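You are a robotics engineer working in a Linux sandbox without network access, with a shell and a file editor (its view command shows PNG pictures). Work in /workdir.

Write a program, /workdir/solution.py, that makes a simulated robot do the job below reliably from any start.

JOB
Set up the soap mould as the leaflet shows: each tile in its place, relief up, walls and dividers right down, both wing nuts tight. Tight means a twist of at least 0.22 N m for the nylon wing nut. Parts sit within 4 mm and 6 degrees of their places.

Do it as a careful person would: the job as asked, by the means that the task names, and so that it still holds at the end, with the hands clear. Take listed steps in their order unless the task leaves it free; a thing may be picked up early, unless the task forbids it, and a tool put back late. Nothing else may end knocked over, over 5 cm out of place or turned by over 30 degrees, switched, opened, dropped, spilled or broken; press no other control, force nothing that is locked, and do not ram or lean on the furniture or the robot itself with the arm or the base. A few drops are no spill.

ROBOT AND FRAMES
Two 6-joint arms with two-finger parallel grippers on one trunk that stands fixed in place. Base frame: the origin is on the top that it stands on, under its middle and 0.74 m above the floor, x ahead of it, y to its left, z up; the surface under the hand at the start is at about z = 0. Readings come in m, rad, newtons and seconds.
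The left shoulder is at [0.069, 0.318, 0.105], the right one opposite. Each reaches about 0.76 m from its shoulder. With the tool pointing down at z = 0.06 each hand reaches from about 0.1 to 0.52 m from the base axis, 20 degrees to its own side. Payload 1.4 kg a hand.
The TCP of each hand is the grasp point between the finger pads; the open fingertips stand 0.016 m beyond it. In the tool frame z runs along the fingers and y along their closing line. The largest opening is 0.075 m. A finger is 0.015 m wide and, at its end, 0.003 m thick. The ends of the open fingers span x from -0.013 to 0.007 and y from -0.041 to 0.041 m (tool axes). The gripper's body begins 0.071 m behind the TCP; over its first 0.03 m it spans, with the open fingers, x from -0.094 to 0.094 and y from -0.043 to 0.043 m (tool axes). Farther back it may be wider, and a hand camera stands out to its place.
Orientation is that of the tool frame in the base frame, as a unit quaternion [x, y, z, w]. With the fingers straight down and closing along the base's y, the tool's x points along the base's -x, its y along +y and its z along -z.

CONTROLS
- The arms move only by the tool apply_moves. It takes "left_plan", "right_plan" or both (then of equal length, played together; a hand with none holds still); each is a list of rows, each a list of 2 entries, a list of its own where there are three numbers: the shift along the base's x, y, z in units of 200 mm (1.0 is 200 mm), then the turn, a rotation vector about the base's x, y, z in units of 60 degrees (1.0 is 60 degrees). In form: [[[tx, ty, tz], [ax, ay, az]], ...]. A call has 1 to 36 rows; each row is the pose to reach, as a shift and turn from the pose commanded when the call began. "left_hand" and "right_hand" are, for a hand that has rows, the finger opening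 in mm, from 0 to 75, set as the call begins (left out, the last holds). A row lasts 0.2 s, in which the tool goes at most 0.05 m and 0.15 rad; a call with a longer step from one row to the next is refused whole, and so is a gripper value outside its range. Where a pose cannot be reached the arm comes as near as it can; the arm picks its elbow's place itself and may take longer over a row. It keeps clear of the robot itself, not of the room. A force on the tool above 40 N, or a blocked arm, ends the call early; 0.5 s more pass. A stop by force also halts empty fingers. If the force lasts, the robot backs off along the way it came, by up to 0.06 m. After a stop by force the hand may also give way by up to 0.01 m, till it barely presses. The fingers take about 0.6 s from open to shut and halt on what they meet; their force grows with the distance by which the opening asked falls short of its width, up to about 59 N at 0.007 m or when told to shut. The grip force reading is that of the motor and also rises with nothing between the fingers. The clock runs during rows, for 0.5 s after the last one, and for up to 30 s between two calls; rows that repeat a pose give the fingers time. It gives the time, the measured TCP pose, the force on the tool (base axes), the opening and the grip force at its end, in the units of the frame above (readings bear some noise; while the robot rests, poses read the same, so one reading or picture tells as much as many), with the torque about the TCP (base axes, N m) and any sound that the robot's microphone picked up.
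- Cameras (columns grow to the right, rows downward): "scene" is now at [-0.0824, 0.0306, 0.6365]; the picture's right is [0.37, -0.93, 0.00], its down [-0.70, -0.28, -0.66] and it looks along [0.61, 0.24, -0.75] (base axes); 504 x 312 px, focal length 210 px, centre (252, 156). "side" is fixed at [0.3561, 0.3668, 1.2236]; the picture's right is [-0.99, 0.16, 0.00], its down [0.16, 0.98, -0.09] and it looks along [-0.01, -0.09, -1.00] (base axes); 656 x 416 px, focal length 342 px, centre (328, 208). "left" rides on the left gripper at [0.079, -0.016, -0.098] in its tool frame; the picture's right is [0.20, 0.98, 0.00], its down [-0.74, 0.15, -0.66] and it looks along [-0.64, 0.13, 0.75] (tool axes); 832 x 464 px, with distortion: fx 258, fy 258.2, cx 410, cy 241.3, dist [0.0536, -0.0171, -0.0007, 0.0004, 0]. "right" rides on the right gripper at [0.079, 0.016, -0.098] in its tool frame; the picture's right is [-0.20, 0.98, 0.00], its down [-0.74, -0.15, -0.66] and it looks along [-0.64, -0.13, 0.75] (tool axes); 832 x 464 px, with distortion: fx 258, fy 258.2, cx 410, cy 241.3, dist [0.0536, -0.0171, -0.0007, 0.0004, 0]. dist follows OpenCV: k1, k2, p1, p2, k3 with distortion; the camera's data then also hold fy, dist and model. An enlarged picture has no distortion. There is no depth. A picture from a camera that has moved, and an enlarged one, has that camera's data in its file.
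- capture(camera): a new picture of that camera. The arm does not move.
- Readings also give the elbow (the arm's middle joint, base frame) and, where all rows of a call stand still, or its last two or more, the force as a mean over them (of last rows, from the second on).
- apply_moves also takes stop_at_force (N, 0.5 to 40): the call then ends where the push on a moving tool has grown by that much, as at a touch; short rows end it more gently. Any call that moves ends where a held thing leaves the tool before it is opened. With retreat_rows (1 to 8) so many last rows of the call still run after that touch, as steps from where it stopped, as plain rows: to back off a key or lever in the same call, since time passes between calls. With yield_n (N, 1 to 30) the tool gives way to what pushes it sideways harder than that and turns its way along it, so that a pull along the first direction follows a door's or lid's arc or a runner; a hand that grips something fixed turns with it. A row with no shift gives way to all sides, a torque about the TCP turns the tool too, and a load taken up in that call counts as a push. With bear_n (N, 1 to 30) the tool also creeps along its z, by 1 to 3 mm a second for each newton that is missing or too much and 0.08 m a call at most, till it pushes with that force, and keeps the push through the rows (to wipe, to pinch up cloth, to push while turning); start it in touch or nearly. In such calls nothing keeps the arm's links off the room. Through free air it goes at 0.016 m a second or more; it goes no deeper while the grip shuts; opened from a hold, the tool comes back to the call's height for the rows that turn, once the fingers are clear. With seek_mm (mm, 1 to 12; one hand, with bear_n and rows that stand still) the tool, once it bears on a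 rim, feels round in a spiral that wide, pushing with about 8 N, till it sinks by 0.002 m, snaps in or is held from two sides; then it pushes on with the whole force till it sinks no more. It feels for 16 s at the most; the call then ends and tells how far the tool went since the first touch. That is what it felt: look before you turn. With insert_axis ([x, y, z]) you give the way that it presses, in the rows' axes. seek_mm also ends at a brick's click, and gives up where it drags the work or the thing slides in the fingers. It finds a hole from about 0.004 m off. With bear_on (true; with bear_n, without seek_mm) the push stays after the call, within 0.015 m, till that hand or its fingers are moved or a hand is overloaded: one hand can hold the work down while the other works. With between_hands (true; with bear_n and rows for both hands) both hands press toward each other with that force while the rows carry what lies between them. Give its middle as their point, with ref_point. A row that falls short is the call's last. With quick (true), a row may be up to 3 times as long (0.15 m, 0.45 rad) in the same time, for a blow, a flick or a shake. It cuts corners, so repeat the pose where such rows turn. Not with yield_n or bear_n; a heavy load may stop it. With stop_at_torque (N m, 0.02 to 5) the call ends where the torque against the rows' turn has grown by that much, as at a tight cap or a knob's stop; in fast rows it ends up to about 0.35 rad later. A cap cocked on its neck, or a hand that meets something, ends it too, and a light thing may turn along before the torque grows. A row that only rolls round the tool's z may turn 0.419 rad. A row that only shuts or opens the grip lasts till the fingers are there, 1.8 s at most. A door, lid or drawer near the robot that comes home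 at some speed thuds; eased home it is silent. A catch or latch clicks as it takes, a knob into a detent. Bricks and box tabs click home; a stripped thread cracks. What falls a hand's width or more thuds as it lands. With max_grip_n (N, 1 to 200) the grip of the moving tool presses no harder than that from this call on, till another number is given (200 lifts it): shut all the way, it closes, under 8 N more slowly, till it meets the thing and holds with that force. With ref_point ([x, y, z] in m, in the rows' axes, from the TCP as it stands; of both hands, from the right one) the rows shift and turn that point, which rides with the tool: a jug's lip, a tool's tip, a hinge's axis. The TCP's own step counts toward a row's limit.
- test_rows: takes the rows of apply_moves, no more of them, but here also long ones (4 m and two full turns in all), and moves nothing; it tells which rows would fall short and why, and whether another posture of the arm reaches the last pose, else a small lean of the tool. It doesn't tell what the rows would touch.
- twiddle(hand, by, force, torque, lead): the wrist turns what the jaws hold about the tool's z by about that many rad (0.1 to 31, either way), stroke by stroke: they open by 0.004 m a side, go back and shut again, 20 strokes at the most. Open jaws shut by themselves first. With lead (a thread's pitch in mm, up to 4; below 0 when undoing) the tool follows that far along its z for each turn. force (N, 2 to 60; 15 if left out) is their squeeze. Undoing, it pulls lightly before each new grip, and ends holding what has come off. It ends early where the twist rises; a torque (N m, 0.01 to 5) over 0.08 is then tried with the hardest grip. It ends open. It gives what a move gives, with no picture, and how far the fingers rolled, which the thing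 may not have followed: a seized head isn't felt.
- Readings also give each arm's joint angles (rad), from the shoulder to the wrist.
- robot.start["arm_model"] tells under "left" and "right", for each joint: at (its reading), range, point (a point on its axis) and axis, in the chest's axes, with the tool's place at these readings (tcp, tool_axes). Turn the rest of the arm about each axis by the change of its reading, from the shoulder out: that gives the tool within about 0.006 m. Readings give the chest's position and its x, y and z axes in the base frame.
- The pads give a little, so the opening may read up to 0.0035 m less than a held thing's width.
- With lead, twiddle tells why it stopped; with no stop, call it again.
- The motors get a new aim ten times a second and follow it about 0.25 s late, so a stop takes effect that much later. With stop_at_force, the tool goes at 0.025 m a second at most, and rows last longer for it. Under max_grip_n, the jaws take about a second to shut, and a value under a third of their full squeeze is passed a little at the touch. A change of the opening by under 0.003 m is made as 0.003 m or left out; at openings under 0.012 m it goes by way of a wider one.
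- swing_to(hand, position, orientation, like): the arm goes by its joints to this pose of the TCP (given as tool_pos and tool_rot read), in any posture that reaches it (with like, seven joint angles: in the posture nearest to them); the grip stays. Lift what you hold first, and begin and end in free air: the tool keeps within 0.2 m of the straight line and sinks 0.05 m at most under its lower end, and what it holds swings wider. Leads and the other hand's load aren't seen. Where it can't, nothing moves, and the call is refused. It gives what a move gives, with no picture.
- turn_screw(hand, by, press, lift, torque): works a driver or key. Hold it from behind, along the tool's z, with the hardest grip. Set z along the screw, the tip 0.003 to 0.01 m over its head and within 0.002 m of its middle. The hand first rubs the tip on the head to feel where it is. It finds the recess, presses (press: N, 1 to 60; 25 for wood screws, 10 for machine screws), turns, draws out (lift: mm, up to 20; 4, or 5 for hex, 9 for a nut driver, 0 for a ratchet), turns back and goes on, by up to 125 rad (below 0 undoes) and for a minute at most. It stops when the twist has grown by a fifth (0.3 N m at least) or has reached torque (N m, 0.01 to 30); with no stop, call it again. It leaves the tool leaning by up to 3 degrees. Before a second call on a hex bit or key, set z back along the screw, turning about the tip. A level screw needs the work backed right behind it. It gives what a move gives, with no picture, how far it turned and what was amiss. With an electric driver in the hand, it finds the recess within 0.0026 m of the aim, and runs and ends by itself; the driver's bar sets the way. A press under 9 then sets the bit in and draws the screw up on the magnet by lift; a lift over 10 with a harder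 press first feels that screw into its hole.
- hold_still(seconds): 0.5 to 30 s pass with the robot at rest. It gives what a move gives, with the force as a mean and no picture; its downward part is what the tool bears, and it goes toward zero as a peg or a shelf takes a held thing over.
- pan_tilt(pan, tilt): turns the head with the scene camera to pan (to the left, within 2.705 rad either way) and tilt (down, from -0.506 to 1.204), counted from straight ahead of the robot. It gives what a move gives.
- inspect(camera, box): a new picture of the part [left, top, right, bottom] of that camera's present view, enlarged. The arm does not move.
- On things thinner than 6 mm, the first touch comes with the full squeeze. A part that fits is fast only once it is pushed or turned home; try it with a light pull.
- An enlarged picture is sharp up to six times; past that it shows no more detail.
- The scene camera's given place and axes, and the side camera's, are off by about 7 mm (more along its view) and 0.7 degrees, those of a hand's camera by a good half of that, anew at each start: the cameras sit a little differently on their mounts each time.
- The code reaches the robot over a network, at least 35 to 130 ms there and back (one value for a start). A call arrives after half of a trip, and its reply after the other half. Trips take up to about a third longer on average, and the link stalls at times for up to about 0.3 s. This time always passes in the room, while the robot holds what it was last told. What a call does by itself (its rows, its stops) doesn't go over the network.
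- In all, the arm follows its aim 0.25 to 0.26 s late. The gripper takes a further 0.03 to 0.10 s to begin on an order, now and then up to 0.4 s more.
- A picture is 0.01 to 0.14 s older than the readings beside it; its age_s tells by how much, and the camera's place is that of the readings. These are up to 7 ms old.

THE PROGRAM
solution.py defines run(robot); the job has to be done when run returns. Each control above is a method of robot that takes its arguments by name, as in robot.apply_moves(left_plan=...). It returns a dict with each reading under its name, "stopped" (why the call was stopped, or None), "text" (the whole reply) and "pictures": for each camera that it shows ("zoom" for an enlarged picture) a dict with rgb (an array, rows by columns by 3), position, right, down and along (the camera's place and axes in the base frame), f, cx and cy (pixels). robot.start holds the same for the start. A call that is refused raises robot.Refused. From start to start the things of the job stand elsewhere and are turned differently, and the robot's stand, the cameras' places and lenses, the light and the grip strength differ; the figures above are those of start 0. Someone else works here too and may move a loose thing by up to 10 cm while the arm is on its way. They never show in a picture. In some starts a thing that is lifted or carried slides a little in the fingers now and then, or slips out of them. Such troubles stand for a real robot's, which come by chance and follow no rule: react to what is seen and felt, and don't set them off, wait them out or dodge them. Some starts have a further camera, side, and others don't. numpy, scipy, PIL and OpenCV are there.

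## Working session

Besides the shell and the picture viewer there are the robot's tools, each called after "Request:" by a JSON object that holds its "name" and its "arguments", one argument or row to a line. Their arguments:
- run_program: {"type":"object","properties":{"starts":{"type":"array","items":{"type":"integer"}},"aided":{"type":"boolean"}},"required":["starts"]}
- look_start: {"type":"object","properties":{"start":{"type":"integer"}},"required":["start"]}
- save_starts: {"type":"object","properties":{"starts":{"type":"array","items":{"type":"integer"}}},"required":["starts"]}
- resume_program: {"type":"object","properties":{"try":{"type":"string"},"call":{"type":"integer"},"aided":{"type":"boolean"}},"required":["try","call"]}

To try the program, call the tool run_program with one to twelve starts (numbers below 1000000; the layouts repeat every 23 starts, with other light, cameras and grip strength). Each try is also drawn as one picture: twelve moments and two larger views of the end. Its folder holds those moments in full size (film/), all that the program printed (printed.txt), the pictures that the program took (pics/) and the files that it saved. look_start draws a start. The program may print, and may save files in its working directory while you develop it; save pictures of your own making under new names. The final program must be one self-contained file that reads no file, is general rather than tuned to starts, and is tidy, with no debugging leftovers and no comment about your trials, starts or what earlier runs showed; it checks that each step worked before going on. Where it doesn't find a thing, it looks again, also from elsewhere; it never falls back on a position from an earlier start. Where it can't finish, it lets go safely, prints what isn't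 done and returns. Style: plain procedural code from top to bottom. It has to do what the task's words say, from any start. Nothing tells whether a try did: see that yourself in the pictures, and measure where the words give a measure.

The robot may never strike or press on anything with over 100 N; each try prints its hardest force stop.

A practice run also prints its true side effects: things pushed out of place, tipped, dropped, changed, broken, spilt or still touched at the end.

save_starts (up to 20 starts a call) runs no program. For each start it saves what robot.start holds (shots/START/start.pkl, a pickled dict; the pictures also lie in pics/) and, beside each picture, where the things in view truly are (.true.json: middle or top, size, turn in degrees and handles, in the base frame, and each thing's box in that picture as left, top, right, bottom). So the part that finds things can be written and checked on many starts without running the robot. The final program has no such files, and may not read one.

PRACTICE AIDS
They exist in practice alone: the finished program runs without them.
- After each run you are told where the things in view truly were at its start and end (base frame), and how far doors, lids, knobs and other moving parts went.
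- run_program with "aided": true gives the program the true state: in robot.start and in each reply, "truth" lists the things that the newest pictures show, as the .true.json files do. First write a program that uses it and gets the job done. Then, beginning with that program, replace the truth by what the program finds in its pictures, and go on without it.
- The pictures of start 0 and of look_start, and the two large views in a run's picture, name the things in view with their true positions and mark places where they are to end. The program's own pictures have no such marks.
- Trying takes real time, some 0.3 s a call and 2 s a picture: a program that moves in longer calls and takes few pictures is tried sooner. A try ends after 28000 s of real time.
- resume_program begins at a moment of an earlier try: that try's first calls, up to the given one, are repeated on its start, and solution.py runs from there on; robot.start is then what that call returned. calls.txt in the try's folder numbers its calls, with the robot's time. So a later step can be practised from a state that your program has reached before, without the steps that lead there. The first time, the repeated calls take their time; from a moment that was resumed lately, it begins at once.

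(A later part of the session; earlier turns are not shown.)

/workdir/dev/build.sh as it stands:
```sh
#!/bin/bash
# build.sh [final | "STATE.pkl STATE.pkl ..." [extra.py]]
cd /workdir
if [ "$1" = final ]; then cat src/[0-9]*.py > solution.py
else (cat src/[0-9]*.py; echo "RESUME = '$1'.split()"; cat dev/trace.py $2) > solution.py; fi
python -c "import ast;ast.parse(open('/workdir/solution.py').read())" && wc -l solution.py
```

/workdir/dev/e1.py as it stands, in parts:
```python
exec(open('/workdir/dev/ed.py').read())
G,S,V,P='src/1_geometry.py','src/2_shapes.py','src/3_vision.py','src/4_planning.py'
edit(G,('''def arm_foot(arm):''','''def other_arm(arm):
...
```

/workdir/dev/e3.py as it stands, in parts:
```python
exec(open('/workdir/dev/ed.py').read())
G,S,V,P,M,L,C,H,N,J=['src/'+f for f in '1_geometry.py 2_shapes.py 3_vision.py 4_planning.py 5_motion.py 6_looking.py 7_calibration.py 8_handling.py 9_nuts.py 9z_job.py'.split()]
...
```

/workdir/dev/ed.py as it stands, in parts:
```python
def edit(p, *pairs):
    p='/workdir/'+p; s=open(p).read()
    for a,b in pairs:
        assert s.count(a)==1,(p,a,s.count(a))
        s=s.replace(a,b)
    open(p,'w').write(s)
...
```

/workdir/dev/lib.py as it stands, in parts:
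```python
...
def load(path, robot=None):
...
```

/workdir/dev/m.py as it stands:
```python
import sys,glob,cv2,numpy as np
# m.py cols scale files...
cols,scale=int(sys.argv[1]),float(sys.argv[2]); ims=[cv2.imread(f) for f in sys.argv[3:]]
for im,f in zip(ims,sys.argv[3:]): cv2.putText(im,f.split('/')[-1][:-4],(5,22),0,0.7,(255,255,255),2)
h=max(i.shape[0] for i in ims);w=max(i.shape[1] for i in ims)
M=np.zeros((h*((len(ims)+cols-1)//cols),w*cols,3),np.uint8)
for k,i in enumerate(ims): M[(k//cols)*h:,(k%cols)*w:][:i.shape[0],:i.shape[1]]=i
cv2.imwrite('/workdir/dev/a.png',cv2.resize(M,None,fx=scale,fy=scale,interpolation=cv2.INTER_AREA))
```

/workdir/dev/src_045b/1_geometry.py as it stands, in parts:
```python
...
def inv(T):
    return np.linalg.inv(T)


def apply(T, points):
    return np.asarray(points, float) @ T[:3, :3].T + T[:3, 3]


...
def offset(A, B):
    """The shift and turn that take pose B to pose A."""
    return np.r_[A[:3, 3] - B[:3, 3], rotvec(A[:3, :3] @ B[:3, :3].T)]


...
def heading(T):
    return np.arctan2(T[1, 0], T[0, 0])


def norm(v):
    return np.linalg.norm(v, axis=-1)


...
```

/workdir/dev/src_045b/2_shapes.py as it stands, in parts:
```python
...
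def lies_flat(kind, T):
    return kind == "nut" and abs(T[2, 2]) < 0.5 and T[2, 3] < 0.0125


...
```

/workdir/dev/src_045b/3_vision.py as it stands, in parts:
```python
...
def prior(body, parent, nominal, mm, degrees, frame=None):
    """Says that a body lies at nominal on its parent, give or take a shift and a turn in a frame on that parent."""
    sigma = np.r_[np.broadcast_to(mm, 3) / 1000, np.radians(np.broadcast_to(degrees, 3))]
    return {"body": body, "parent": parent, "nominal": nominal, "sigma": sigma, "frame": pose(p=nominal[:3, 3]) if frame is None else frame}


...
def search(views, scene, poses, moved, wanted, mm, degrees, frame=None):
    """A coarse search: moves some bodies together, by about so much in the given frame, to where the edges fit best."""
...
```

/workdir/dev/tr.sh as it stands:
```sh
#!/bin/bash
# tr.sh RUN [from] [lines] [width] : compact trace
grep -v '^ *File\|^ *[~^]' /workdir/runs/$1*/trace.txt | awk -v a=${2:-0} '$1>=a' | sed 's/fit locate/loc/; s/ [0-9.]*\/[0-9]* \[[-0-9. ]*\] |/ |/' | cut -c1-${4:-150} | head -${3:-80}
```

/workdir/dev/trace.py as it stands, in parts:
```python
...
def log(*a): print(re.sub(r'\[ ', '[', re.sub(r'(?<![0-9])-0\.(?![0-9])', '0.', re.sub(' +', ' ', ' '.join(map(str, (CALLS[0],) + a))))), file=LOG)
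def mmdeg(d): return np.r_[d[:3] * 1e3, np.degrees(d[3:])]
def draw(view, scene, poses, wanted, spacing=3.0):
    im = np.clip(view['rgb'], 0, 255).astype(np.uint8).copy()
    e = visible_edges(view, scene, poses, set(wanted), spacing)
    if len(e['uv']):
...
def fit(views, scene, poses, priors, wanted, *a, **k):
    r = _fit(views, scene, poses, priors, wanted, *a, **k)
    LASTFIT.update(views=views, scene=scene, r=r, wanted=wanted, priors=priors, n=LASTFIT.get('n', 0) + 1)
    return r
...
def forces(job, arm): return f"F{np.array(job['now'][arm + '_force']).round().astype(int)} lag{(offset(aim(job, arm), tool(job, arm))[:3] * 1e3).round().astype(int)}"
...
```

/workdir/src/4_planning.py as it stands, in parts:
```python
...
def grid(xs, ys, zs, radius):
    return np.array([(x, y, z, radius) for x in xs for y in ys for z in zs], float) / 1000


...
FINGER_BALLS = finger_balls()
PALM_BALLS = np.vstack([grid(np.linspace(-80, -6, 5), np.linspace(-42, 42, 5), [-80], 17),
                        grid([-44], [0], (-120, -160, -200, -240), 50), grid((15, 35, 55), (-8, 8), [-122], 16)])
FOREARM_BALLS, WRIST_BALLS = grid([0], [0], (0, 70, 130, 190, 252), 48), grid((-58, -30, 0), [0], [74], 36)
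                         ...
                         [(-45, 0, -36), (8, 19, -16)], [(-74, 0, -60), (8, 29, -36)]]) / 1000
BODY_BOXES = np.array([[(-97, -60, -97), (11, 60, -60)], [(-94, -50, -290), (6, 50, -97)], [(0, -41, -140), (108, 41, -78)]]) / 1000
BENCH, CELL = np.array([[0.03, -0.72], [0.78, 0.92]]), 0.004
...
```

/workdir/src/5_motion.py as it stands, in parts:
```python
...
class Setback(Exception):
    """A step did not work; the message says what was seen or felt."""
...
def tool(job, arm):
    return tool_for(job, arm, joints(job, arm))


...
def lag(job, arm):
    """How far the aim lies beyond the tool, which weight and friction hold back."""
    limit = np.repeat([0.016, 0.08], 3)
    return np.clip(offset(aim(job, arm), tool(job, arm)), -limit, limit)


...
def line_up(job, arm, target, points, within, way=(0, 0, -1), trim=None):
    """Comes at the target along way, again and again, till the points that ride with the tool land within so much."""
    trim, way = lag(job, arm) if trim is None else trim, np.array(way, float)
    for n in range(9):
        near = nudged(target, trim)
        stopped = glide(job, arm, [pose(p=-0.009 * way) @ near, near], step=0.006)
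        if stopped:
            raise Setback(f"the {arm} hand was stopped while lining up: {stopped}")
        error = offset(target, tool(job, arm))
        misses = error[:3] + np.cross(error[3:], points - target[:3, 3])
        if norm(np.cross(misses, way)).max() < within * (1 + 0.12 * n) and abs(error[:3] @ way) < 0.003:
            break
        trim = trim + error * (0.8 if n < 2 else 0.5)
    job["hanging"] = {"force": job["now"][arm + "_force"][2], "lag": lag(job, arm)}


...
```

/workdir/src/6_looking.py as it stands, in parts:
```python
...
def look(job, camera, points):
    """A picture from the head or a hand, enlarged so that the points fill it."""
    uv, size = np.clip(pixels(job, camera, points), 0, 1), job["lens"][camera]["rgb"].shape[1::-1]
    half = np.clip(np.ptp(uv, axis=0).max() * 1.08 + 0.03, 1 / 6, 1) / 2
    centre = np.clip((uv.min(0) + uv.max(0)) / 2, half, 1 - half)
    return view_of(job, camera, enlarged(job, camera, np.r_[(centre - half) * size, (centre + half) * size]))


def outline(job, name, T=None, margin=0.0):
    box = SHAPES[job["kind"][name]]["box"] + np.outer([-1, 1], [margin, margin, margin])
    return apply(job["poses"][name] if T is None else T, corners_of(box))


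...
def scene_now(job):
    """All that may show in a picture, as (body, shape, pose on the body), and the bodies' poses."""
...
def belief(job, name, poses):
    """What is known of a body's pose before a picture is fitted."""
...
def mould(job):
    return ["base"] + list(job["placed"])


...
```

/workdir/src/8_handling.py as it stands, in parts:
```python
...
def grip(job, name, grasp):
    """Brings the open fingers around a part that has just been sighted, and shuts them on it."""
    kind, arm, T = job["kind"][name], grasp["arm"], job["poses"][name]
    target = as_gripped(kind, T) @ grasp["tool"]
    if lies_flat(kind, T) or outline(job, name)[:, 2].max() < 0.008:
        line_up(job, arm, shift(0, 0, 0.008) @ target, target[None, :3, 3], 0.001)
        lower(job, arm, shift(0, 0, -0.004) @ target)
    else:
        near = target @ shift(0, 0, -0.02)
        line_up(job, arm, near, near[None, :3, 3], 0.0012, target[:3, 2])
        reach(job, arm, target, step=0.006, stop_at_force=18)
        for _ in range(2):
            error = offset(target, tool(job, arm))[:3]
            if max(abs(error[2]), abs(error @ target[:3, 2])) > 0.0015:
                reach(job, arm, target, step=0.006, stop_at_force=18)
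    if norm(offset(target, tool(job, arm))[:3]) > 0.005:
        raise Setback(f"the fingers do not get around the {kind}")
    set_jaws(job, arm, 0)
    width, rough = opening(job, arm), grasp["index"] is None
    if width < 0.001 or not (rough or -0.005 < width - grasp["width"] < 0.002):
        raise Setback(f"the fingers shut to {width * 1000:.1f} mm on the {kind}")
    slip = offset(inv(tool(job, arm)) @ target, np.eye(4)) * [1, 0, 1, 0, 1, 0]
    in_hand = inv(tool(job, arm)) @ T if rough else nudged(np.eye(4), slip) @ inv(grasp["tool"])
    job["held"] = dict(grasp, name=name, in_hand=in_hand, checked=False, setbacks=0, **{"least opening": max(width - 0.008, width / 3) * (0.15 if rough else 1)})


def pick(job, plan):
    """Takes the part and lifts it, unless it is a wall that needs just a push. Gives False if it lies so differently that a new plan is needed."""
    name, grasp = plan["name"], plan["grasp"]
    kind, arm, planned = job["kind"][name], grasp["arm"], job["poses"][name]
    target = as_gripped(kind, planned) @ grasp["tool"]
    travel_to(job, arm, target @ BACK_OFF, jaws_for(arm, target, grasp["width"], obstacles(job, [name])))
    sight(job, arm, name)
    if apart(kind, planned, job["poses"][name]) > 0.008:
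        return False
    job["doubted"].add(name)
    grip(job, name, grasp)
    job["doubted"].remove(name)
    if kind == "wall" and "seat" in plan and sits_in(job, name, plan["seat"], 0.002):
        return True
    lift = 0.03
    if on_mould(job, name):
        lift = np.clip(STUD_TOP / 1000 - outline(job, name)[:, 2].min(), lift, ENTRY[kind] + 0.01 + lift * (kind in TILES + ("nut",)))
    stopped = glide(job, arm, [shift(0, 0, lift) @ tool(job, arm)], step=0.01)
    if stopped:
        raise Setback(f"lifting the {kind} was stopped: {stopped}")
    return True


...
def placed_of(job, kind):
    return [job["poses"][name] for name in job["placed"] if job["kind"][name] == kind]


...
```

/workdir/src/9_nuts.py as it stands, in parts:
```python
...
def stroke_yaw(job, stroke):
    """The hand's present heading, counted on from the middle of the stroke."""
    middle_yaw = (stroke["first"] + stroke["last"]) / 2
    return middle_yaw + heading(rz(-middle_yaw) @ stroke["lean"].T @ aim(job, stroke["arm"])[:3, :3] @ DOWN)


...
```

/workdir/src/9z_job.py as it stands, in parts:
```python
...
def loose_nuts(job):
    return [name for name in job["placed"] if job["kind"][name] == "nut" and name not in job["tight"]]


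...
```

```bash
cd /workdir; python - <<'E'
import glob,re,numpy as np
F=[];
for f in sorted(glob.glob('runs/0[34]*/trace.txt')):
    for l in open(f):
        m=re.search(r' line_up .*F\[(.*?)\] lag\[(.*?)\]',l)
        if m: F.append((np.linalg.norm(np.array(m.group(1).split(),float)),np.linalg.norm(np.array(m.group(2).split(),float)),f[5:17],l[:90]))
a=np.array([x[:2] for x in F]); print(len(a),np.percentile(a,[50,90,99,99.5],axis=0).T)
for x in sorted(F,reverse=True)[:16]: print(round(x[0]),x[2],x[3].strip())
E
bash dev/tr.sh 045_start96 645 150 170 | grep -n "cleat\|turn_nut True\|====" | head -20; cat runs/045_start96/*.txt | grep -i "cleat" | tail -5 | cut -c1-250; ls runs/045_start96 | grep -v "fit_\|state_\|guess_"
```

```text
1531 [[ 2.          3.31662479  5.89054142  7.28358739]
 [ 4.24264069 20.83266666 23.83483097 25.67195403]]
29 036_start54/ 878 line_up [-3.4 -5.3 3.6 -1.4 0.7 0.7] F[-9 -9 26] lag[38 36 -35]
27 045_start54/ 553 line_up [1.5 2.1 3.5 0.5 -0.3 0.1] F[3 10 25] lag[-8 -15 -28]
20 045_start94/ 863 line_up [1.6 0.1 2.9 0.2 -0.2 0.3] F[4 2 19] lag[-9 -2 -16]
16 044_start69/ 1142 line_up [0.2 -0.6 2.9 -0.1 -0.4 0.3] F[-3 -6 14] lag[1 -2 -8]
15 045_start96/ 903 line_up [1.5 -0.2 2.7 -0.3 -0.4 -0.4] F[3 -4 14] lag[-7 4 -19]
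13 045_start101 680 line_up [11.9 -7.4 -35.7 -5.9 -9.1 0. ] F[9 -6 8] lag[-37 26 -1]
8 044_start69/ 1436 line_up [-0.4 0.7 2.6 0.1 -0.1 0.4] F[-2 -4 7] lag[1 -3 -8]
8 044_start88/ 195 line_up [0.4 0.2 0.7 -0.3 0.1 -0.7] F[5 6 0] lag[-1 3 10]
7 040_start56/ 735 line_up [0.7 -0.1 -0.4 -0.3 0.3 0. ] F[6 -3 2] lag[0 -1 5]
7 037_start56/ 896 line_up [0.4 -0.5 1.4 -0.4 -0.3 -0.1] F[3 1 6] lag[-9 5 -25]
7 037_start56/ 862 line_up [0.7 -0.1 1.6 0.1 0. 0.3] F[3 1 6] lag[-6 4 -24]
6 044_start72/ 418 line_up [-0.7 -0.3 -1.3 0. 0.3 0.1] F[4 5 1] lag[0 3 15]
6 045_start54/ 490 line_up [-0.3 -0.2 -0.7 0.3 -0.3 0. ] F[5 -4 1] lag[-1 -1 10]
6 037_start56/ 877 line_up [-0.1 0.7 1.5 -0.3 0. -0.1] F[0 2 6] lag[-6 1 -23]
6 034_start57/ 220 line_up [-0.2 0.3 0.8 0.2 -0.1 0. ] F[-6 0 0] lag[3 -1 -4]
6 045_start54/ 165 line_up [0.8 -0.5 2. -0.2 -0.5 -0.3] F[5 -3 1] lag[1 2 -2]
1:645 loc x2 right | cleat 1 0.82/410 [-0.3 -0.3 -0.2 -0.1 -0.1 0.5]
2:645 misfit cleat [1. -0.1] [-0.3 -0.3 -0.2 -0.1 -0.1 0.5]
3:645 ==== next_move t=974 real=864 placed=15 467MB
20:685 ==== next_move t=1040 real=929 placed=16 467MB
87:819 turn_nut True 0.52 idle 0.06 left 0.51 grip 21.3 22.5 off [-2.5 -3.5 -1.6] F[-2 -2 2] lag[3 5 0]
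91:822 ==== next_move t=1304 real=1197 placed=16 467MB
100:838 ==== take_stock t=1342 real=1221 placed=16 467MB
110:855 ==== next_move t=1368 real=1242 placed=16 467MB
119:871 ==== next_move t=1397 real=1257 placed=16 467MB
125:877 ==== take_stock t=1406 real=1262 placed=16 467MB
135:894 ==== next_move t=1432 real=1283 placed=16 467MB
141:904 ==== take_stock t=1453 real=1293 placed=16 467MB
634 misfit cleat [1.1 21.2] [0.7 0. 20.9 -0.1 0.4 0.1]
635 misfit cleat [1.1 2.3] [0.8 0.5 2. 0.2 0.1 0.1]
640 misfit cleat [1.1 -0.6] [0.9 0.5 -0.8 0.1 0.2 0. ]
645 fit locate x2 right 0.78/1556 [-0.7 1.2 1. -0.2 -0.1 0.2] | cleat 1 0.82/410 [-0.3 -0.3 -0.2 -0.1 -0.1 0.5]
645 misfit cleat [1. -0.1] [-0.3 -0.3 -0.2 -0.1 -0.1 0.5]
calls.txt
film
film.png
pics
printed.txt
solution.py
trace.txt
```

```bash
cd /workdir; python - <<'E'
exec(open('/workdir/dev/ed.py').read())
edit('src/4_planning.py',
 ('''PALM_BALLS = np.vstack([grid(np.linspace(-80, -6, 5), np.linspace(-42, 42, 5), [-80], 17),
''','''PALM_BALLS = np.vstack([grid(np.linspace(-62, -6, 4), np.linspace(-42, 42, 5), [-80], 17), grid([-86], np.linspace(-42, 42, 5), [-73], 17),
'''),
 ('[(-97, -60, -97), (11, 60, -60)]','[(-102, -60, -97), (11, 60, -57)]'))
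edit('src/8_handling.py',
 ('''    if lies_flat(kind, T) or outline(job, name)[:, 2].max() < 0.008:
''','''    low = lies_flat(kind, T) or outline(job, name)[:, 2].max() < 0.008
    if low:
'''),
 ('''    if norm(offset(target, tool(job, arm))[:3]) > 0.005:''','''    if norm(offset(target, tool(job, arm))[:3] * [1, 1, 0.65 if low else 1]) > 0.005:'''))
edit('src/5_motion.py',
 ('''    trim, way = lag(job, arm) if trim is None else trim, np.array(way, float)
''','''    trim, way, forces = lag(job, arm) if trim is None else trim, np.array(way, float), []
'''),
 ('''        if stopped:
            raise Setback(f"the {arm} hand was stopped while lining up: {stopped}")
''','''        forces.append(np.array(job["now"][arm + "_force"]))
        if stopped or norm(forces[-1] - forces[0]) > 10:
            raise Setback(f"the {arm} hand meets something while lining up")
'''))
E
cat > dev/p6.py <<'E'
exec(open('/workdir/dev/lib.py').read())
for run in sys.argv[1:]:
    print(run,end=': ')
    for f in sorted(glob.glob(f'runs/{run}/state_*.pkl')):
        job=load(f); w=placed_of(job,'cleat')
        if len(w)==2:
            B=inv(job['poses']['base'])
            print(f[-8:-4],len(job['placed']),len(job['tight']),np.array([(np.degrees(heading(B@T))+90)%180-90 for T in w]).round(1),end=' | ')
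    print()
E
python dev/p6.py 045_start96 045_start101 045_start54 045_start94 044_start69 044_start70 044_start72 044_start76 044_start81 044_start88; grep -n "cleat" runs/045_start96/trace.txt | awk -F'[: ]' '$2>650' | cut -c1-200 | head -20
```

```text
045_start96: 0645 15 0 [0.  0.5] | 0685 16 0 [0.1 0. ] | 0822 16 1 [-0.  0.] | 0838 16 1 [-0.  0.] | 0855 16 1 [0.1 0.7] | 0871 16 1 [0.1 0.7] | 0877 16 1 [0.1 0.7] | 0894 16 1 [0.1 0.7] | 0904 16 1 [0.1 0.7] | 0921 16 1 [0.1 0.7] | 0946 17 1 [0.  0.7] | 1130 17 2 [ 0.  -4.8] | 
045_start101: 1036 15 0 [ 0.8 -0. ] | 1039 15 0 [ 0.8 -0. ] | 1069 15 0 [ 0.3 -0. ] | 1095 16 0 [ 0.2 -0. ] | 1227 16 1 [-0.5 -0. ] | 1245 16 1 [-0.5 -0. ] | 1268 17 1 [-0.2 -0.1] | 1475 17 2 [-0.  -1.5] | 
045_start54: 0504 15 0 [-0.  -0.2] | 0520 15 0 [-0.  -0.2] | 0525 15 0 [-0.  -0.2] | 0542 15 0 [-0.2 -0.2] | 0554 15 0 [-0.2 -0.2] | 0571 15 0 [-0.2 -0.2] | 0602 16 0 [ 0.1 -0.4] | 0839 16 1 [ 0.  -0.9] | 0858 16 1 [ 0.  -0.9] | 0875 16 1 [-0.3 -0.5] | 0889 16 1 [-0.3 -0.5] | 0929 17 1 [-0.9  0. ] | 1060 17 2 [-0.4  0. ] | 
045_start94: 0579 15 0 [0.4 0. ] | 0601 15 0 [0.4 0. ] | 0631 16 0 [-0.1 -0.1] | 0819 16 1 [-0.6  0. ] | 0835 16 1 [-0.6  0. ] | 0837 16 1 [-0.6  0. ] | 0854 16 1 [-0.7  0.2] | 0864 16 1 [-0.7  0.2] | 0881 16 1 [-0.7  0.3] | 0908 17 1 [-0.4  0.1] | 1074 17 2 [ 0.  -0.1] | 
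044_start69: 0716 15 0 [-0.   0.5] | 0756 16 0 [0.3 0. ] | 0884 16 1 [-1.2  0. ] | 0905 16 1 [-1.2  0. ] | 1001 16 1 [-0.   0.3] | 1013 16 1 [-1.4  0.9] | 1102 16 1 [-0.   0.4] | 1114 16 1 [-1.4  0.7] | 1120 16 1 [-1.4  0.7] | 1137 16 1 [-1.4  0.7] | 1143 16 1 [-1.4  0.7] | 1175 16 1 [-1.4  0.7] | 1267 16 1 [0.  0.4] | 1279 16 1 [-1.4  0.7] | 1383 16 1 [-0.   0.6] | 1395 16 1 [-1.3  0.8] | 1401 16 1 [-1.3  0.8] | 1432 16 1 [-1.3  0.8] | 1437 16 1 [-1.3  0.8] | 1469 16 1 [-1.3  0.8] | 1495 17 1 [-0.   0.1] | 1641 17 2 [-0.  -0.8] | 
044_start70: 0507 15 0 [-0. -0.] | 0532 16 0 [ 0.  -0.2] | 0624 16 1 [ 0.  -0.4] | 0648 17 1 [ 0.1 -0. ] | 0769 17 2 [0.1 0. ] | 
044_start72: 0647 15 0 [ 1.1 -0.5] | 0671 16 0 [ 0.9 -0.6] | 0804 16 1 [-0.1  0. ] | 0820 16 1 [-0.1  0. ] | 0837 16 1 [ 0.1 -0.5] | 0858 17 1 [ 0.  -0.4] | 0984 17 2 [ 0.  -1.9] | 
044_start76: 0571 15 0 [ 0.  -0.2] | 0597 16 0 [0.  0.5] | 0683 16 1 [-0.7  0. ] | 0704 16 1 [-0.7  0. ] | 0729 17 1 [-0.3 -0.3] | 0924 17 2 [ 0.  -0.5] | 
044_start81: 0582 15 0 [0.  0.1] | 0614 16 0 [0.1 0.8] | 0725 16 1 [-0.4  0. ] | 0740 16 1 [-0.4  0. ] | 0789 17 1 [-0.3  0.2] | 0917 17 2 [ 0.  -3.8] | 
044_start88: 0635 15 0 [-0.   0.1] | 0660 16 0 [-0.9  0.3] | 0748 16 1 [-1.4  0. ] | 0764 16 1 [-1.4  0. ] | 0786 17 1 [-0.  -0.8] | 0883 17 2 [ 0.  -1.2] | 
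```

```bash
cd /workdir; bash dev/tr.sh 045_start96 946 200 170 | grep "turn_nut\|^[0-9]* read_nut\|plan_stroke" | cut -c1-130 | awk '/turn_nut/{printf "%s | ", $0; next} {print}' | tail -18; ls runs/045_start96/fit_*read_nut* | tail -16 | tr '\n' ' '; python dev/m.py 4 0.45 $(ls runs/045_start96/fit_*read_nut* | tail -15 | awk 'NR==1||NR==4||NR==7||NR==10||NR>=12')
```

```text
946 plan_stroke left [-8.1 -8.1 0. ] 45
949 read_nut 6.8 yaw 63 rel 19
981 turn_nut False 0.05 idle 0.07 left 0.00 grip 2.7 19.4 off [1.2 -0.4 3.2] F[1 -2 3] lag[-2 0 -3] | 984 read_nut 7.2 yaw 50 rel 5
990 turn_nut False 0.05 idle 0.05 left 0.00 grip 2.4 18.9 off [0.7 0.8 3.9] F[2 -2 3] lag[0 0 -4] | 993 read_nut 6.6 yaw 50 rel 6
1023 turn_nut False 0.07 idle 0.06 left 0.00 grip 1.3 18.9 off [1.2 2.5 2.5] F[2 -2 3] lag[-1 -3 -1] | 1026 read_nut 6.3 yaw 52 rel 7
1029 turn_nut False 0.09 idle 0.07 left 0.00 grip 2.2 19.4 off [0.3 0.8 6. ] F[1 -1 3] lag[0 -1 -4] | 1032 read_nut 5.3 yaw 56 rel 11
1036 turn_nut False 0.09 idle 0.08 left 0.00 grip 3.0 18.9 off [0.6 -0.2 4.4] F[0 -1 3] lag[-1 0 -3] | 1039 read_nut 4.9 yaw 53 rel 9
1044 turn_nut False 0.01 idle 0.07 left 0.01 grip 0.3 18.7 off [-0.8 -0.2 1.5] F[0 1 0] lag[0 0 0] | 1047 read_nut 4.4 yaw 47 rel 2
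1051 turn_nut False 0.03 idle 0.06 left 0.01 grip 1.6 19.0 off [0.1 -0.2 3.7] F[-1 0 0] lag[0 0 0] | 1054 read_nut 3.9 yaw 52 rel 8
1084 turn_nut False 0.06 idle 0.06 left 0.00 grip 2.9 19.0 off [-0.6 -0.8 5.4] F[2 -2 3] lag[0 0 -3] | 1087 read_nut 3.3 yaw 54 rel 10
1090 turn_nut False 0.06 idle 0.06 left 0.02 grip 3.2 19.1 off [-0.9 -0.6 6.4] F[1 0 3] lag[0 0 0] | 1093 read_nut 2.8 yaw 57 rel 13
1096 turn_nut False 0.07 idle 0.06 left 0.00 grip 2.6 19.1 off [0.1 -1.2 4.8] F[2 -1 2] lag[0 1 -3] | 1099 read_nut 2.3 yaw 55 rel 11
1102 turn_nut False 0.03 idle 0.06 left 0.01 grip 0.9 18.9 off [0.3 -0.5 2.8] F[0 -1 1] lag[0 0 0] | 1105 read_nut 1.9 yaw 53 rel 9
1109 turn_nut False 0.16 idle 0.06 left 0.00 grip 3.8 19.2 off [1. -0.2 3.8] F[0 -2 1] lag[0 0 -2] | 1112 read_nut 1.3 yaw 57 rel 13
1125 turn_nut True 0.46 idle 0.06 left 2.20 grip 8.3 20.3 off [2.6 0.9 8. ] F[-2 3 0] lag[-2 -1 -5] | 1127 read_nut -1.1 yaw 23 rel 49
runs/045_start96/fit_0793_read_nut.jpg runs/045_start96/fit_0821_read_nut.jpg runs/045_start96/fit_0949_read_nut.jpg runs/045_start96/fit_0984_read_nut.jpg runs/045_start96/fit_0993_read_nut.jpg runs/045_start96/fit_1026_read_nut.jpg runs/045_start96/fit_1032_read_nut.jpg runs/045_start96/fit_1039_read_nut.jpg runs/045_start96/fit_1047_read_nut.jpg runs/045_start96/fit_1054_read_nut.jpg runs/045_start96/fit_1087_read_nut.jpg runs/045_start96/fit_1093_read_nut.jpg runs/045_start96/fit_1099_read_nut.jpg runs/045_start96/fit_1105_read_nut.jpg runs/045_start96/fit_1112_read_nut.jpg runs/045_start96/fit_1127_read_nut.jpg 
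```

View /workdir/dev/a.png

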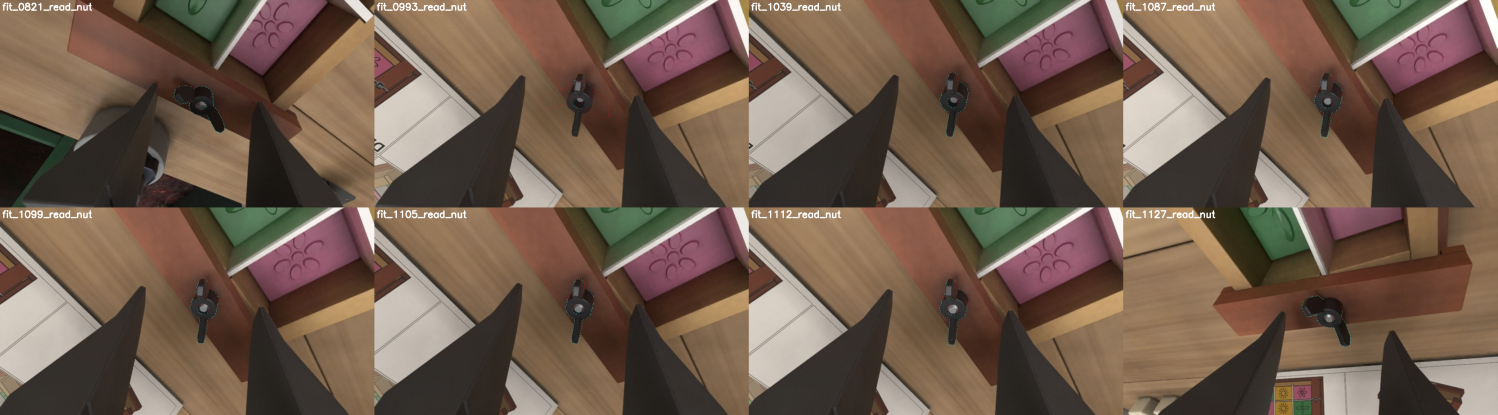

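```bash
cd /workdir; cat > dev/x_cleat.py <<'E'

_sweep = sweep
def cleat_yaw(job, arm):
    name = loose_nuts(job)[0]
    cl = min([n for n in job['placed'] if job['kind'][n] == 'cleat'], key=lambda n: norm(job['poses'][n][:3, 3] - job['poses'][name][:3, 3]))
    view = look(job, arm, outline(job, cl, margin=0.02))
    scene, before = scene_now(job); others = [o for o in mould(job) if o != name]
    pri = [prior(arm, None, before[arm], 3, 1)] + [belief(job, o, before) for o in others[1:] if o != cl] + [prior(cl, 'base', inv(before['base']) @ before[cl], 0.5, (0.5, 0.5, 4))]
    poses = search([view], scene, before, [arm], set(others), 3, 0.5, before[name])
    r = fit([view], scene, poses, pri, set(others))
    job['poses'][cl] = r['poses'][cl]
    T = inv(r['poses']['base']) @ r['poses'][cl]
    return (np.degrees(heading(T)) + 90) % 180 - 90, r['share'][cl], T[:3, 3] * 1e3
def sweep(job, stroke, yaw, jaws=None, lift=0.0, **o):
    y0 = stroke_yaw(job, stroke); out = _sweep(job, stroke, yaw, jaws, lift, **o); arm = stroke['arm']
    if lift < 0 and loose_nuts(job):
        tq = job['now'][arm + '_wrist_torque'][2]; f = forces(job, arm); c = cleat_yaw(job, arm)
        log(f"   ## yaw {stroke_yaw(job, stroke):.2f} tq {tq:.2f} grip {job['now'][arm + '_finger_force']} z {(apply(tool(job, arm), [-0.002, -0.001, 0.016]) - stroke['centre'])[2] * 1e3:.1f} {f} cleat {c[0]:.1f} {c[1]:.2f} {c[2]}")
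    return out
E
bash dev/build.sh "runs/045_start96/state_0946.pkl runs/045_start52/state_0908.pkl runs/045_start101/state_0386.pkl" dev/x_cleat.py
```

```text
2678 solution.py
```

Request:
{"name": "resume_program", "arguments": {
  "try": "045_start96",
  "call": 946
}}

```text
start 96: the program ran to its end; ended at 1823 s after 173 calls; force stops 0; side effects: none; picture: runs/046_start96/film.png
truly, at the start (base frame, m): mould base middle [0.276, 0.0, 0.047], turned 4.0 degrees; flower tile middle [0.31, -0.186, 0.007], turned 13.0 degrees; sun tile middle [0.404, -0.158, 0.007], turned -19.0 degrees; leaf tile middle [0.294, -0.449, 0.007], turned -75.0 degrees; leaf tile middle [0.519, -0.187, 0.007], turned -6.0 degrees; sun tile middle [0.357, -0.28, 0.007], turned -144.0 degrees; flower tile middle [0.546, -0.349, 0.007], turned -21.0 degrees; long divider middle [0.392, 0.316, 0.03], turned -5.0 degrees; side wall middle [0.322, 0.212, 0.025], turned -11.0 degrees; end block middle [0.177, -0.184, 0.025], turned -130.0 degrees; short divider middle [0.326, 0.37, 0.03], turned -5.0 degrees; clamp cleat middle [0.248, 0.469, 0.012], turned 56.0 degrees; side wall middle [0.38, 0.27, 0.025], turned 0.0 degrees; end block middle [0.558, -0.462, 0.025], turned -87.0 degrees; short divider middle [0.466, 0.357, 0.03], turned -5.0 degrees; clamp cleat middle [0.459, 0.498, 0.012], turned 98.0 degrees
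truly, at the end (base frame, m): mould base middle [0.277, 0.003, 0.047], turned 5.0 degrees; flower tile middle [0.207, -0.03, 0.025], turned 5.0 degrees; sun tile middle [0.275, 0.029, 0.025], turned 5.0 degrees; leaf tile middle [0.202, 0.023, 0.025], turned 5.0 degrees; leaf tile middle [0.352, -0.017, 0.025], turned 5.0 degrees; sun tile middle [0.279, -0.024, 0.025], turned -175.0 degrees; flower tile middle [0.348, 0.036, 0.025], turned 5.0 degrees; long divider middle [0.277, 0.002, 0.043], turned 5.0 degrees; side wall middle [0.271, 0.061, 0.043], turned 5.0 degrees; end block middle [0.154, -0.008, 0.043], turned -175.0 degrees; short divider middle [0.313, 0.006, 0.043], turned -84.0 degrees; clamp cleat middle [0.4, 0.013, 0.07], turned 0.0 degrees; side wall middle [0.283, -0.055, 0.043], turned -175.0 degrees; end block middle [0.399, 0.013, 0.043], turned 5.0 degrees; short divider middle [0.24, -0.001, 0.043], turned -84.0 degrees; clamp cleat middle [0.155, -0.009, 0.07], turned 5.0 degrees
The mould is set up.
```

```bash
cd /workdir; grep "##\|turn_nut True\|^[0-9]* read_nut" runs/046_start96/trace.txt | tail -42 | cut -c1-150
```

```text
1020 read_nut 3.3 yaw 57 rel 13
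1025 ## yaw -2.71 tq 0.06 grip 3.2 z 4.6 F[1 -1 2] lag[-2 2 -4] cleat -5.4 0.89 [123.4 -0.6 57.5]
1028 read_nut 2.8 yaw 58 rel 14
1032 ## yaw -2.71 tq 0.07 grip 1.9 z 4.5 F[1 -2 4] lag[-1 1 -3] cleat -5.4 0.90 [123.4 -0.6 57.5]
1035 read_nut 2.3 yaw 58 rel 14
1039 ## yaw -2.71 tq 0.13 grip 3.6 z 4.4 F[1 -2 3] lag[0 0 -3] cleat -5.4 0.89 [123.5 -0.7 57.5]
1042 read_nut 1.8 yaw 61 rel 16
1047 ## yaw 0.03 tq 0.11 grip 3.2 z 5.1 F[0 0 1] lag[0 0 0] cleat -5.6 0.92 [123.7 -0.5 58.7]
1049 ## yaw -0.24 tq 0.11 grip 3.1 z 5.5 F[0 1 2] lag[0 0 0] cleat -5.9 0.93 [123.8 -0.6 58.8]
1051 ## yaw -0.37 tq 0.35 grip 7.7 z 5.4 F[0 2 0] lag[-4 -1 -4] cleat -5.7 0.92 [123.7 -0.3 59. ]
1053 ## yaw -0.50 tq 0.06 grip 0.0 z 7.3 F[1 1 0] lag[-6 -3 -6] cleat -5.9 0.91 [124. -0.8 58.5]
1055 ## yaw -0.63 tq 0.01 grip 0.1 z 7.2 F[2 0 2] lag[-6 -4 -6] cleat -5.9 0.91 [124.2 -0.8 57.9]
1057 ## yaw -0.76 tq 0.02 grip 0.6 z 6.1 F[3 -1 3] lag[-5 -4 -5] cleat -5.7 0.90 [124.3 -0.8 57.4]
1059 ## yaw -0.89 tq 0.03 grip 0.6 z 6.0 F[0 2 -1] lag[-6 -5 -5] cleat -5.4 0.90 [124.2 -0.7 57.2]
1061 ## yaw -1.02 tq 0.03 grip 1.2 z 6.3 F[5 -2 5] lag[-6 -5 -5] cleat -5.3 0.91 [124.1 -1. 57. ]
1063 ## yaw -1.15 tq 0.03 grip 0.0 z 6.5 F[2 0 2] lag[-6 -5 -5] cleat -5.5 0.89 [124.2 -1. 57.2]
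1065 ## yaw -1.28 tq 0.02 grip 0.4 z 6.5 F[4 -3 5] lag[-7 -4 -5] cleat -5.3 0.86 [123.9 -1. 57.3]
1067 ## yaw -1.41 tq 0.06 grip 0.1 z 6.4 F[3 -2 4] lag[-7 -3 -5] cleat -5.2 0.67 [123.8 -1. 57.3]
1069 ## yaw -1.54 tq -0.01 grip 0.3 z 6.4 F[2 0 2] lag[-7 -2 -5] cleat -5.7 0.77 [124.1 -1. 57.5]
1071 ## yaw -1.67 tq 0.03 grip 0.1 z 6.9 F[4 -4 4] lag[-7 -1 -6] cleat -5.3 0.76 [123.6 -0.8 57.5]
1073 ## yaw -1.80 tq 0.04 grip 0.1 z 6.8 F[2 -1 4] lag[-6 0 -6] cleat -5.4 0.90 [123.8 -1. 57.4]
1075 ## yaw -1.93 tq 0.04 grip 0.0 z 7.0 F[1 -2 4] lag[-6 1 -6] cleat -5.4 0.82 [123.7 -1.2 57.2]
1077 ## yaw -2.06 tq 0.02 grip 0.1 z 6.8 F[0 1 2] lag[-6 2 -6] cleat -5.3 0.76 [123.6 -1.8 57.4]
1079 ## yaw -2.19 tq 0.00 grip 0.0 z 7.4 F[3 -1 2] lag[-5 3 -6] cleat -5.5 0.79 [123.6 -0.9 57.1]
1081 ## yaw -2.32 tq 0.02 grip 0.1 z 7.7 F[2 -4 5] lag[-5 2 -6] cleat -6.3 0.49 [123.9 -0.4 57.7]
1083 ## yaw -2.45 tq 0.00 grip 0.0 z 7.7 F[1 0 3] lag[-4 4 -6] cleat -5.5 0.71 [123. -0.5 58. ]
1085 ## yaw -2.58 tq 0.00 grip 0.0 z 7.8 F[1 -2 3] lag[-3 5 -7] cleat -5.5 0.84 [122.1 -0.9 58.3]
1087 ## yaw -2.71 tq 0.06 grip 0.2 z 8.0 F[2 -2 4] lag[-3 5 -7] cleat -5.5 0.92 [122.1 -1. 59.6]
1090 read_nut 0.7 yaw 25 rel -19
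1094 ## yaw 0.44 tq -0.02 grip 0.2 z 1.2 F[-2 1 -1] lag[1 0 -3] cleat -4.9 0.93 [122.9 -0.6 59.3]
1096 ## yaw 0.31 tq 0.04 grip 0.2 z 1.7 F[-1 0 -1] lag[0 -1 -3] cleat -5.0 0.93 [122.4 -1.1 60. ]
1098 ## yaw 0.18 tq 0.04 grip 0.0 z 1.0 F[-2 1 -1] lag[0 0 -2] cleat -5.2 0.93 [121.9 -1.2 60.3]
1100 ## yaw 0.05 tq 0.04 grip 0.4 z 1.1 F[0 -1 0] lag[0 0 -2] cleat -5.6 0.93 [122.5 -1.1 60. ]
1102 ## yaw -0.08 tq 0.00 grip 0.2 z 1.8 F[-2 2 -1] lag[0 0 -3] cleat -5.6 0.92 [122.7 -0.9 59.8]
1104 ## yaw -0.21 tq 0.03 grip 1.0 z 2.0 F[-2 2 0] lag[-1 1 -3] cleat -5.6 0.93 [122.9 -0.6 59.7]
1106 ## yaw -0.34 tq 0.21 grip 5.7 z 2.4 F[0 -2 2] lag[-2 0 -4] cleat -5.6 0.93 [123.3 -0.9 59.1]
1108 ## yaw -0.47 tq 0.36 grip 14.0 z 2.4 F[-1 0 0] lag[-3 0 -4] cleat -5.9 0.90 [123.5 -0.9 58.8]
1110 ## yaw -0.60 tq 0.34 grip 19.3 z 2.3 F[0 0 0] lag[-4 1 -4] cleat -6.3 0.91 [123.3 -0.9 58.7]
1112 ## yaw -0.73 tq 0.40 grip 29.5 z 2.8 F[-1 -1 0] lag[-4 2 -4] cleat -6.1 0.93 [123.4 -0.8 58.7]
1114 ## yaw -0.86 tq 0.49 grip 32.7 z 3.0 F[-1 1 -1] lag[-4 3 -4] cleat -6.1 0.92 [123.6 -0.7 58.6]
1114 turn_nut True 0.49 idle 0.06 left 1.84 of 3.49 grip 32.7 23.7 off [5.1 -2.6 3. ] F[-1 1 -1] lag[-4 3 -4]
1116 read_nut 0.1 yaw 14 rel 63
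```

```bash
cd /workdir; grep "##\|turn_nut True\|^[0-9]* read_nut" runs/046_start96/trace.txt | head -24 | cut -c1-150; bash dev/tr.sh 045_start96 921 22 250; ls runs/046_start96/fit_* | head -3
```

```text
949 read_nut 7.2 yaw 63 rel 19
955 ## yaw -2.71 tq 0.05 grip 1.8 z 6.3 F[2 0 2] lag[-5 -2 -5] cleat -5.5 0.90 [123.3 -0.6 57.5]
958 read_nut 6.3 yaw 54 rel 9
962 ## yaw -2.71 tq 0.06 grip 1.4 z 5.0 F[1 -2 3] lag[0 1 -4] cleat -5.4 0.91 [123.4 -0.7 57.5]
965 read_nut 6.1 yaw 54 rel 10
969 ## yaw -2.71 tq 0.07 grip 2.1 z 4.0 F[2 -2 2] lag[0 1 -2] cleat -5.4 0.89 [123.4 -0.8 57.5]
972 read_nut 5.3 yaw 52 rel 8
977 ## yaw -2.71 tq 0.04 grip 2.1 z 4.0 F[1 -1 2] lag[0 2 -4] cleat -5.4 0.90 [123.4 -0.7 57.5]
980 read_nut 5.1 yaw 54 rel 10
985 ## yaw -2.04 tq 0.08 grip 3.2 z 1.0 F[-1 -1 3] lag[0 0 0] cleat -5.3 0.78 [123.2 -1.5 58.3]
987 ## yaw -2.71 tq 0.07 grip 2.0 z 3.2 F[2 -3 3] lag[-1 1 -4] cleat -5.4 0.91 [123.3 -1.1 57.7]
990 read_nut 4.5 yaw 52 rel 7
994 ## yaw -2.69 tq 0.06 grip 2.1 z 2.5 F[1 0 2] lag[0 0 0] cleat -5.1 0.89 [123.2 -0.5 57.6]
997 read_nut 5.2 yaw 52 rel 8
1002 ## yaw -2.71 tq 0.03 grip 2.2 z 5.7 F[-1 -1 2] lag[0 1 -4] cleat -5.4 0.89 [123.4 -0.6 57.4]
1005 read_nut 4.2 yaw 58 rel 13
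1010 ## yaw -2.71 tq 0.07 grip 1.9 z 3.5 F[0 0 1] lag[-1 0 -1] cleat -5.4 0.89 [123.4 -0.6 57.5]
1013 read_nut 3.9 yaw 55 rel 11
1017 ## yaw -2.71 tq 0.05 grip 2.4 z 4.6 F[1 -2 3] lag[0 0 -3] cleat -5.4 0.91 [123.5 -0.7 57.5]
1020 read_nut 3.3 yaw 57 rel 13
1025 ## yaw -2.71 tq 0.06 grip 3.2 z 4.6 F[1 -1 2] lag[-2 2 -4] cleat -5.4 0.89 [123.4 -0.6 57.5]
1028 read_nut 2.8 yaw 58 rel 14
1032 ## yaw -2.71 tq 0.07 grip 1.9 z 4.5 F[1 -2 4] lag[-1 1 -3] cleat -5.4 0.90 [123.4 -0.6 57.5]
1035 read_nut 2.3 yaw 58 rel 14
921 best_guess nut 2 right 12 1.00 [309 -191 8] up[-3. 100. 1.] yaw 27 1s
921 fit guess_right x26 
921 ==== next_move t=1480 real=1315 placed=16 467MB
921 plan_move nut 2 right g41 seat cost 6.5 [410 -7 87]
923 fit sight x1 right | nut 2 0.64/124 [-0.9 2. -0.1 -1.5 -0.9 -0.1]
926 line_up [0.7 -0.7 -0.5 -0.5 0.1 0.3] F[0 0 0] lag[-2 2 -3]
927 lower [2. -0.9 5.4 -0.2 -0.6 -0.2] z 20.3 F[-1 -1 5] lag[-4 3 -8]
928 set_jaws right 0.0 -> 36.7 55.9 at [317.1 -206.7 20. ] F[0 0 6] lag[-1 3 -8]
933 loc x2 right | base 0.76/24 [2.1 -2. 0. 0. 0. 0.1] | nut 2 0.76/148 [1.5 0. -2.7 -1.7 0.3 1.1]
933 misfit nut [5.2 34.2] [1.8 4.1 34.1 0.1 -0.4 -2.2]
935 line_up [0.2 -0.3 -2.9 -0.4 -0.2 0.2] F[0 2 1] lag[-1 -3 -2]
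940 lower [0.5 -0.9 2.5 -0.2 -0.5 0.1] z 105.9 F[-1 -1 2] lag[-2 0 -17]
943 loc x1 right | nut 2 0.56/147 [0.2 0.1 0.2 0.1 1.2 -0.1]
943 misfit nut [0.9 1.4] [0.5 -0.4 1.1 -2. 0.2 0.6]
945 set_jaws right 46.2 -> 46.7 0.1 at [403.6 -5.1 107.5] F[0 -1 0] lag[0 -1 0]
946 ==== next_move t=1518 real=1347 placed=17 467MB
946 plan_stroke left [-8.1 -8.1 0. ] 45
949 fit read_nut x3 nut 2 0.88/121 [0.3 -0.4 0.5 -0.4 -0.4 0.4]
949 read_nut 6.8 yaw 63 rel 19
953 line_up [-0.3 0.1 0.1 0. 0.3 0.1] F[2 -2 0] lag[0 -1 3]
954 STOPPED apply_moves stopped in row 3 (left hand): the torque grew by the amount asked; the commanded pose is now the measured one
981 turn_nut False 0.05 idle 0.07 left 0.00 grip 2.7 19.4 off [1.2 -0.4 3.2] F[1 -2 3] lag[-2 0 -3]
runs/046_start96/fit_0949_read_nut.jpg
runs/046_start96/fit_0958_read_nut.jpg
runs/046_start96/fit_0965_read_nut.jpg
```

```bash
cd /workdir; ls runs/045_start96/fit_0[6-9]* | grep -v read_nut | tr '\n' ' '; python dev/m.py 1 0.8 runs/045_start96/fit_0645_locate.jpg runs/045_start96/fit_0943_locate.jpg runs/045_start96/fit_0949_read_nut.jpg
```

```text
runs/045_start96/fit_0606_locate.jpg runs/045_start96/fit_0608_sight.jpg runs/045_start96/fit_0618_sight.jpg runs/045_start96/fit_0630_locate.jpg runs/045_start96/fit_0645_locate.jpg runs/045_start96/fit_0648_sight.jpg runs/045_start96/fit_0666_locate.jpg runs/045_start96/fit_0677_locate.jpg runs/045_start96/fit_0682_locate.jpg runs/045_start96/fit_0826_sight.jpg runs/045_start96/fit_0851_find_group.jpg runs/045_start96/fit_0851_guess_head.jpg runs/045_start96/fit_0855_guess_right.jpg runs/045_start96/fit_0857_sight.jpg runs/045_start96/fit_0873_sight.jpg runs/045_start96/fit_0890_find_group.jpg runs/045_start96/fit_0890_guess_head.jpg runs/045_start96/fit_0894_guess_right.jpg runs/045_start96/fit_0896_sight.jpg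 runs/045_start96/fit_0917_find_group.jpg runs/045_start96/fit_0917_guess_head.jpg runs/045_start96/fit_0921_guess_right.jpg runs/045_start96/fit_0923_sight.jpg runs/045_start96/fit_0933_locate.jpg runs/045_start96/fit_0943_locate.jpg 
```

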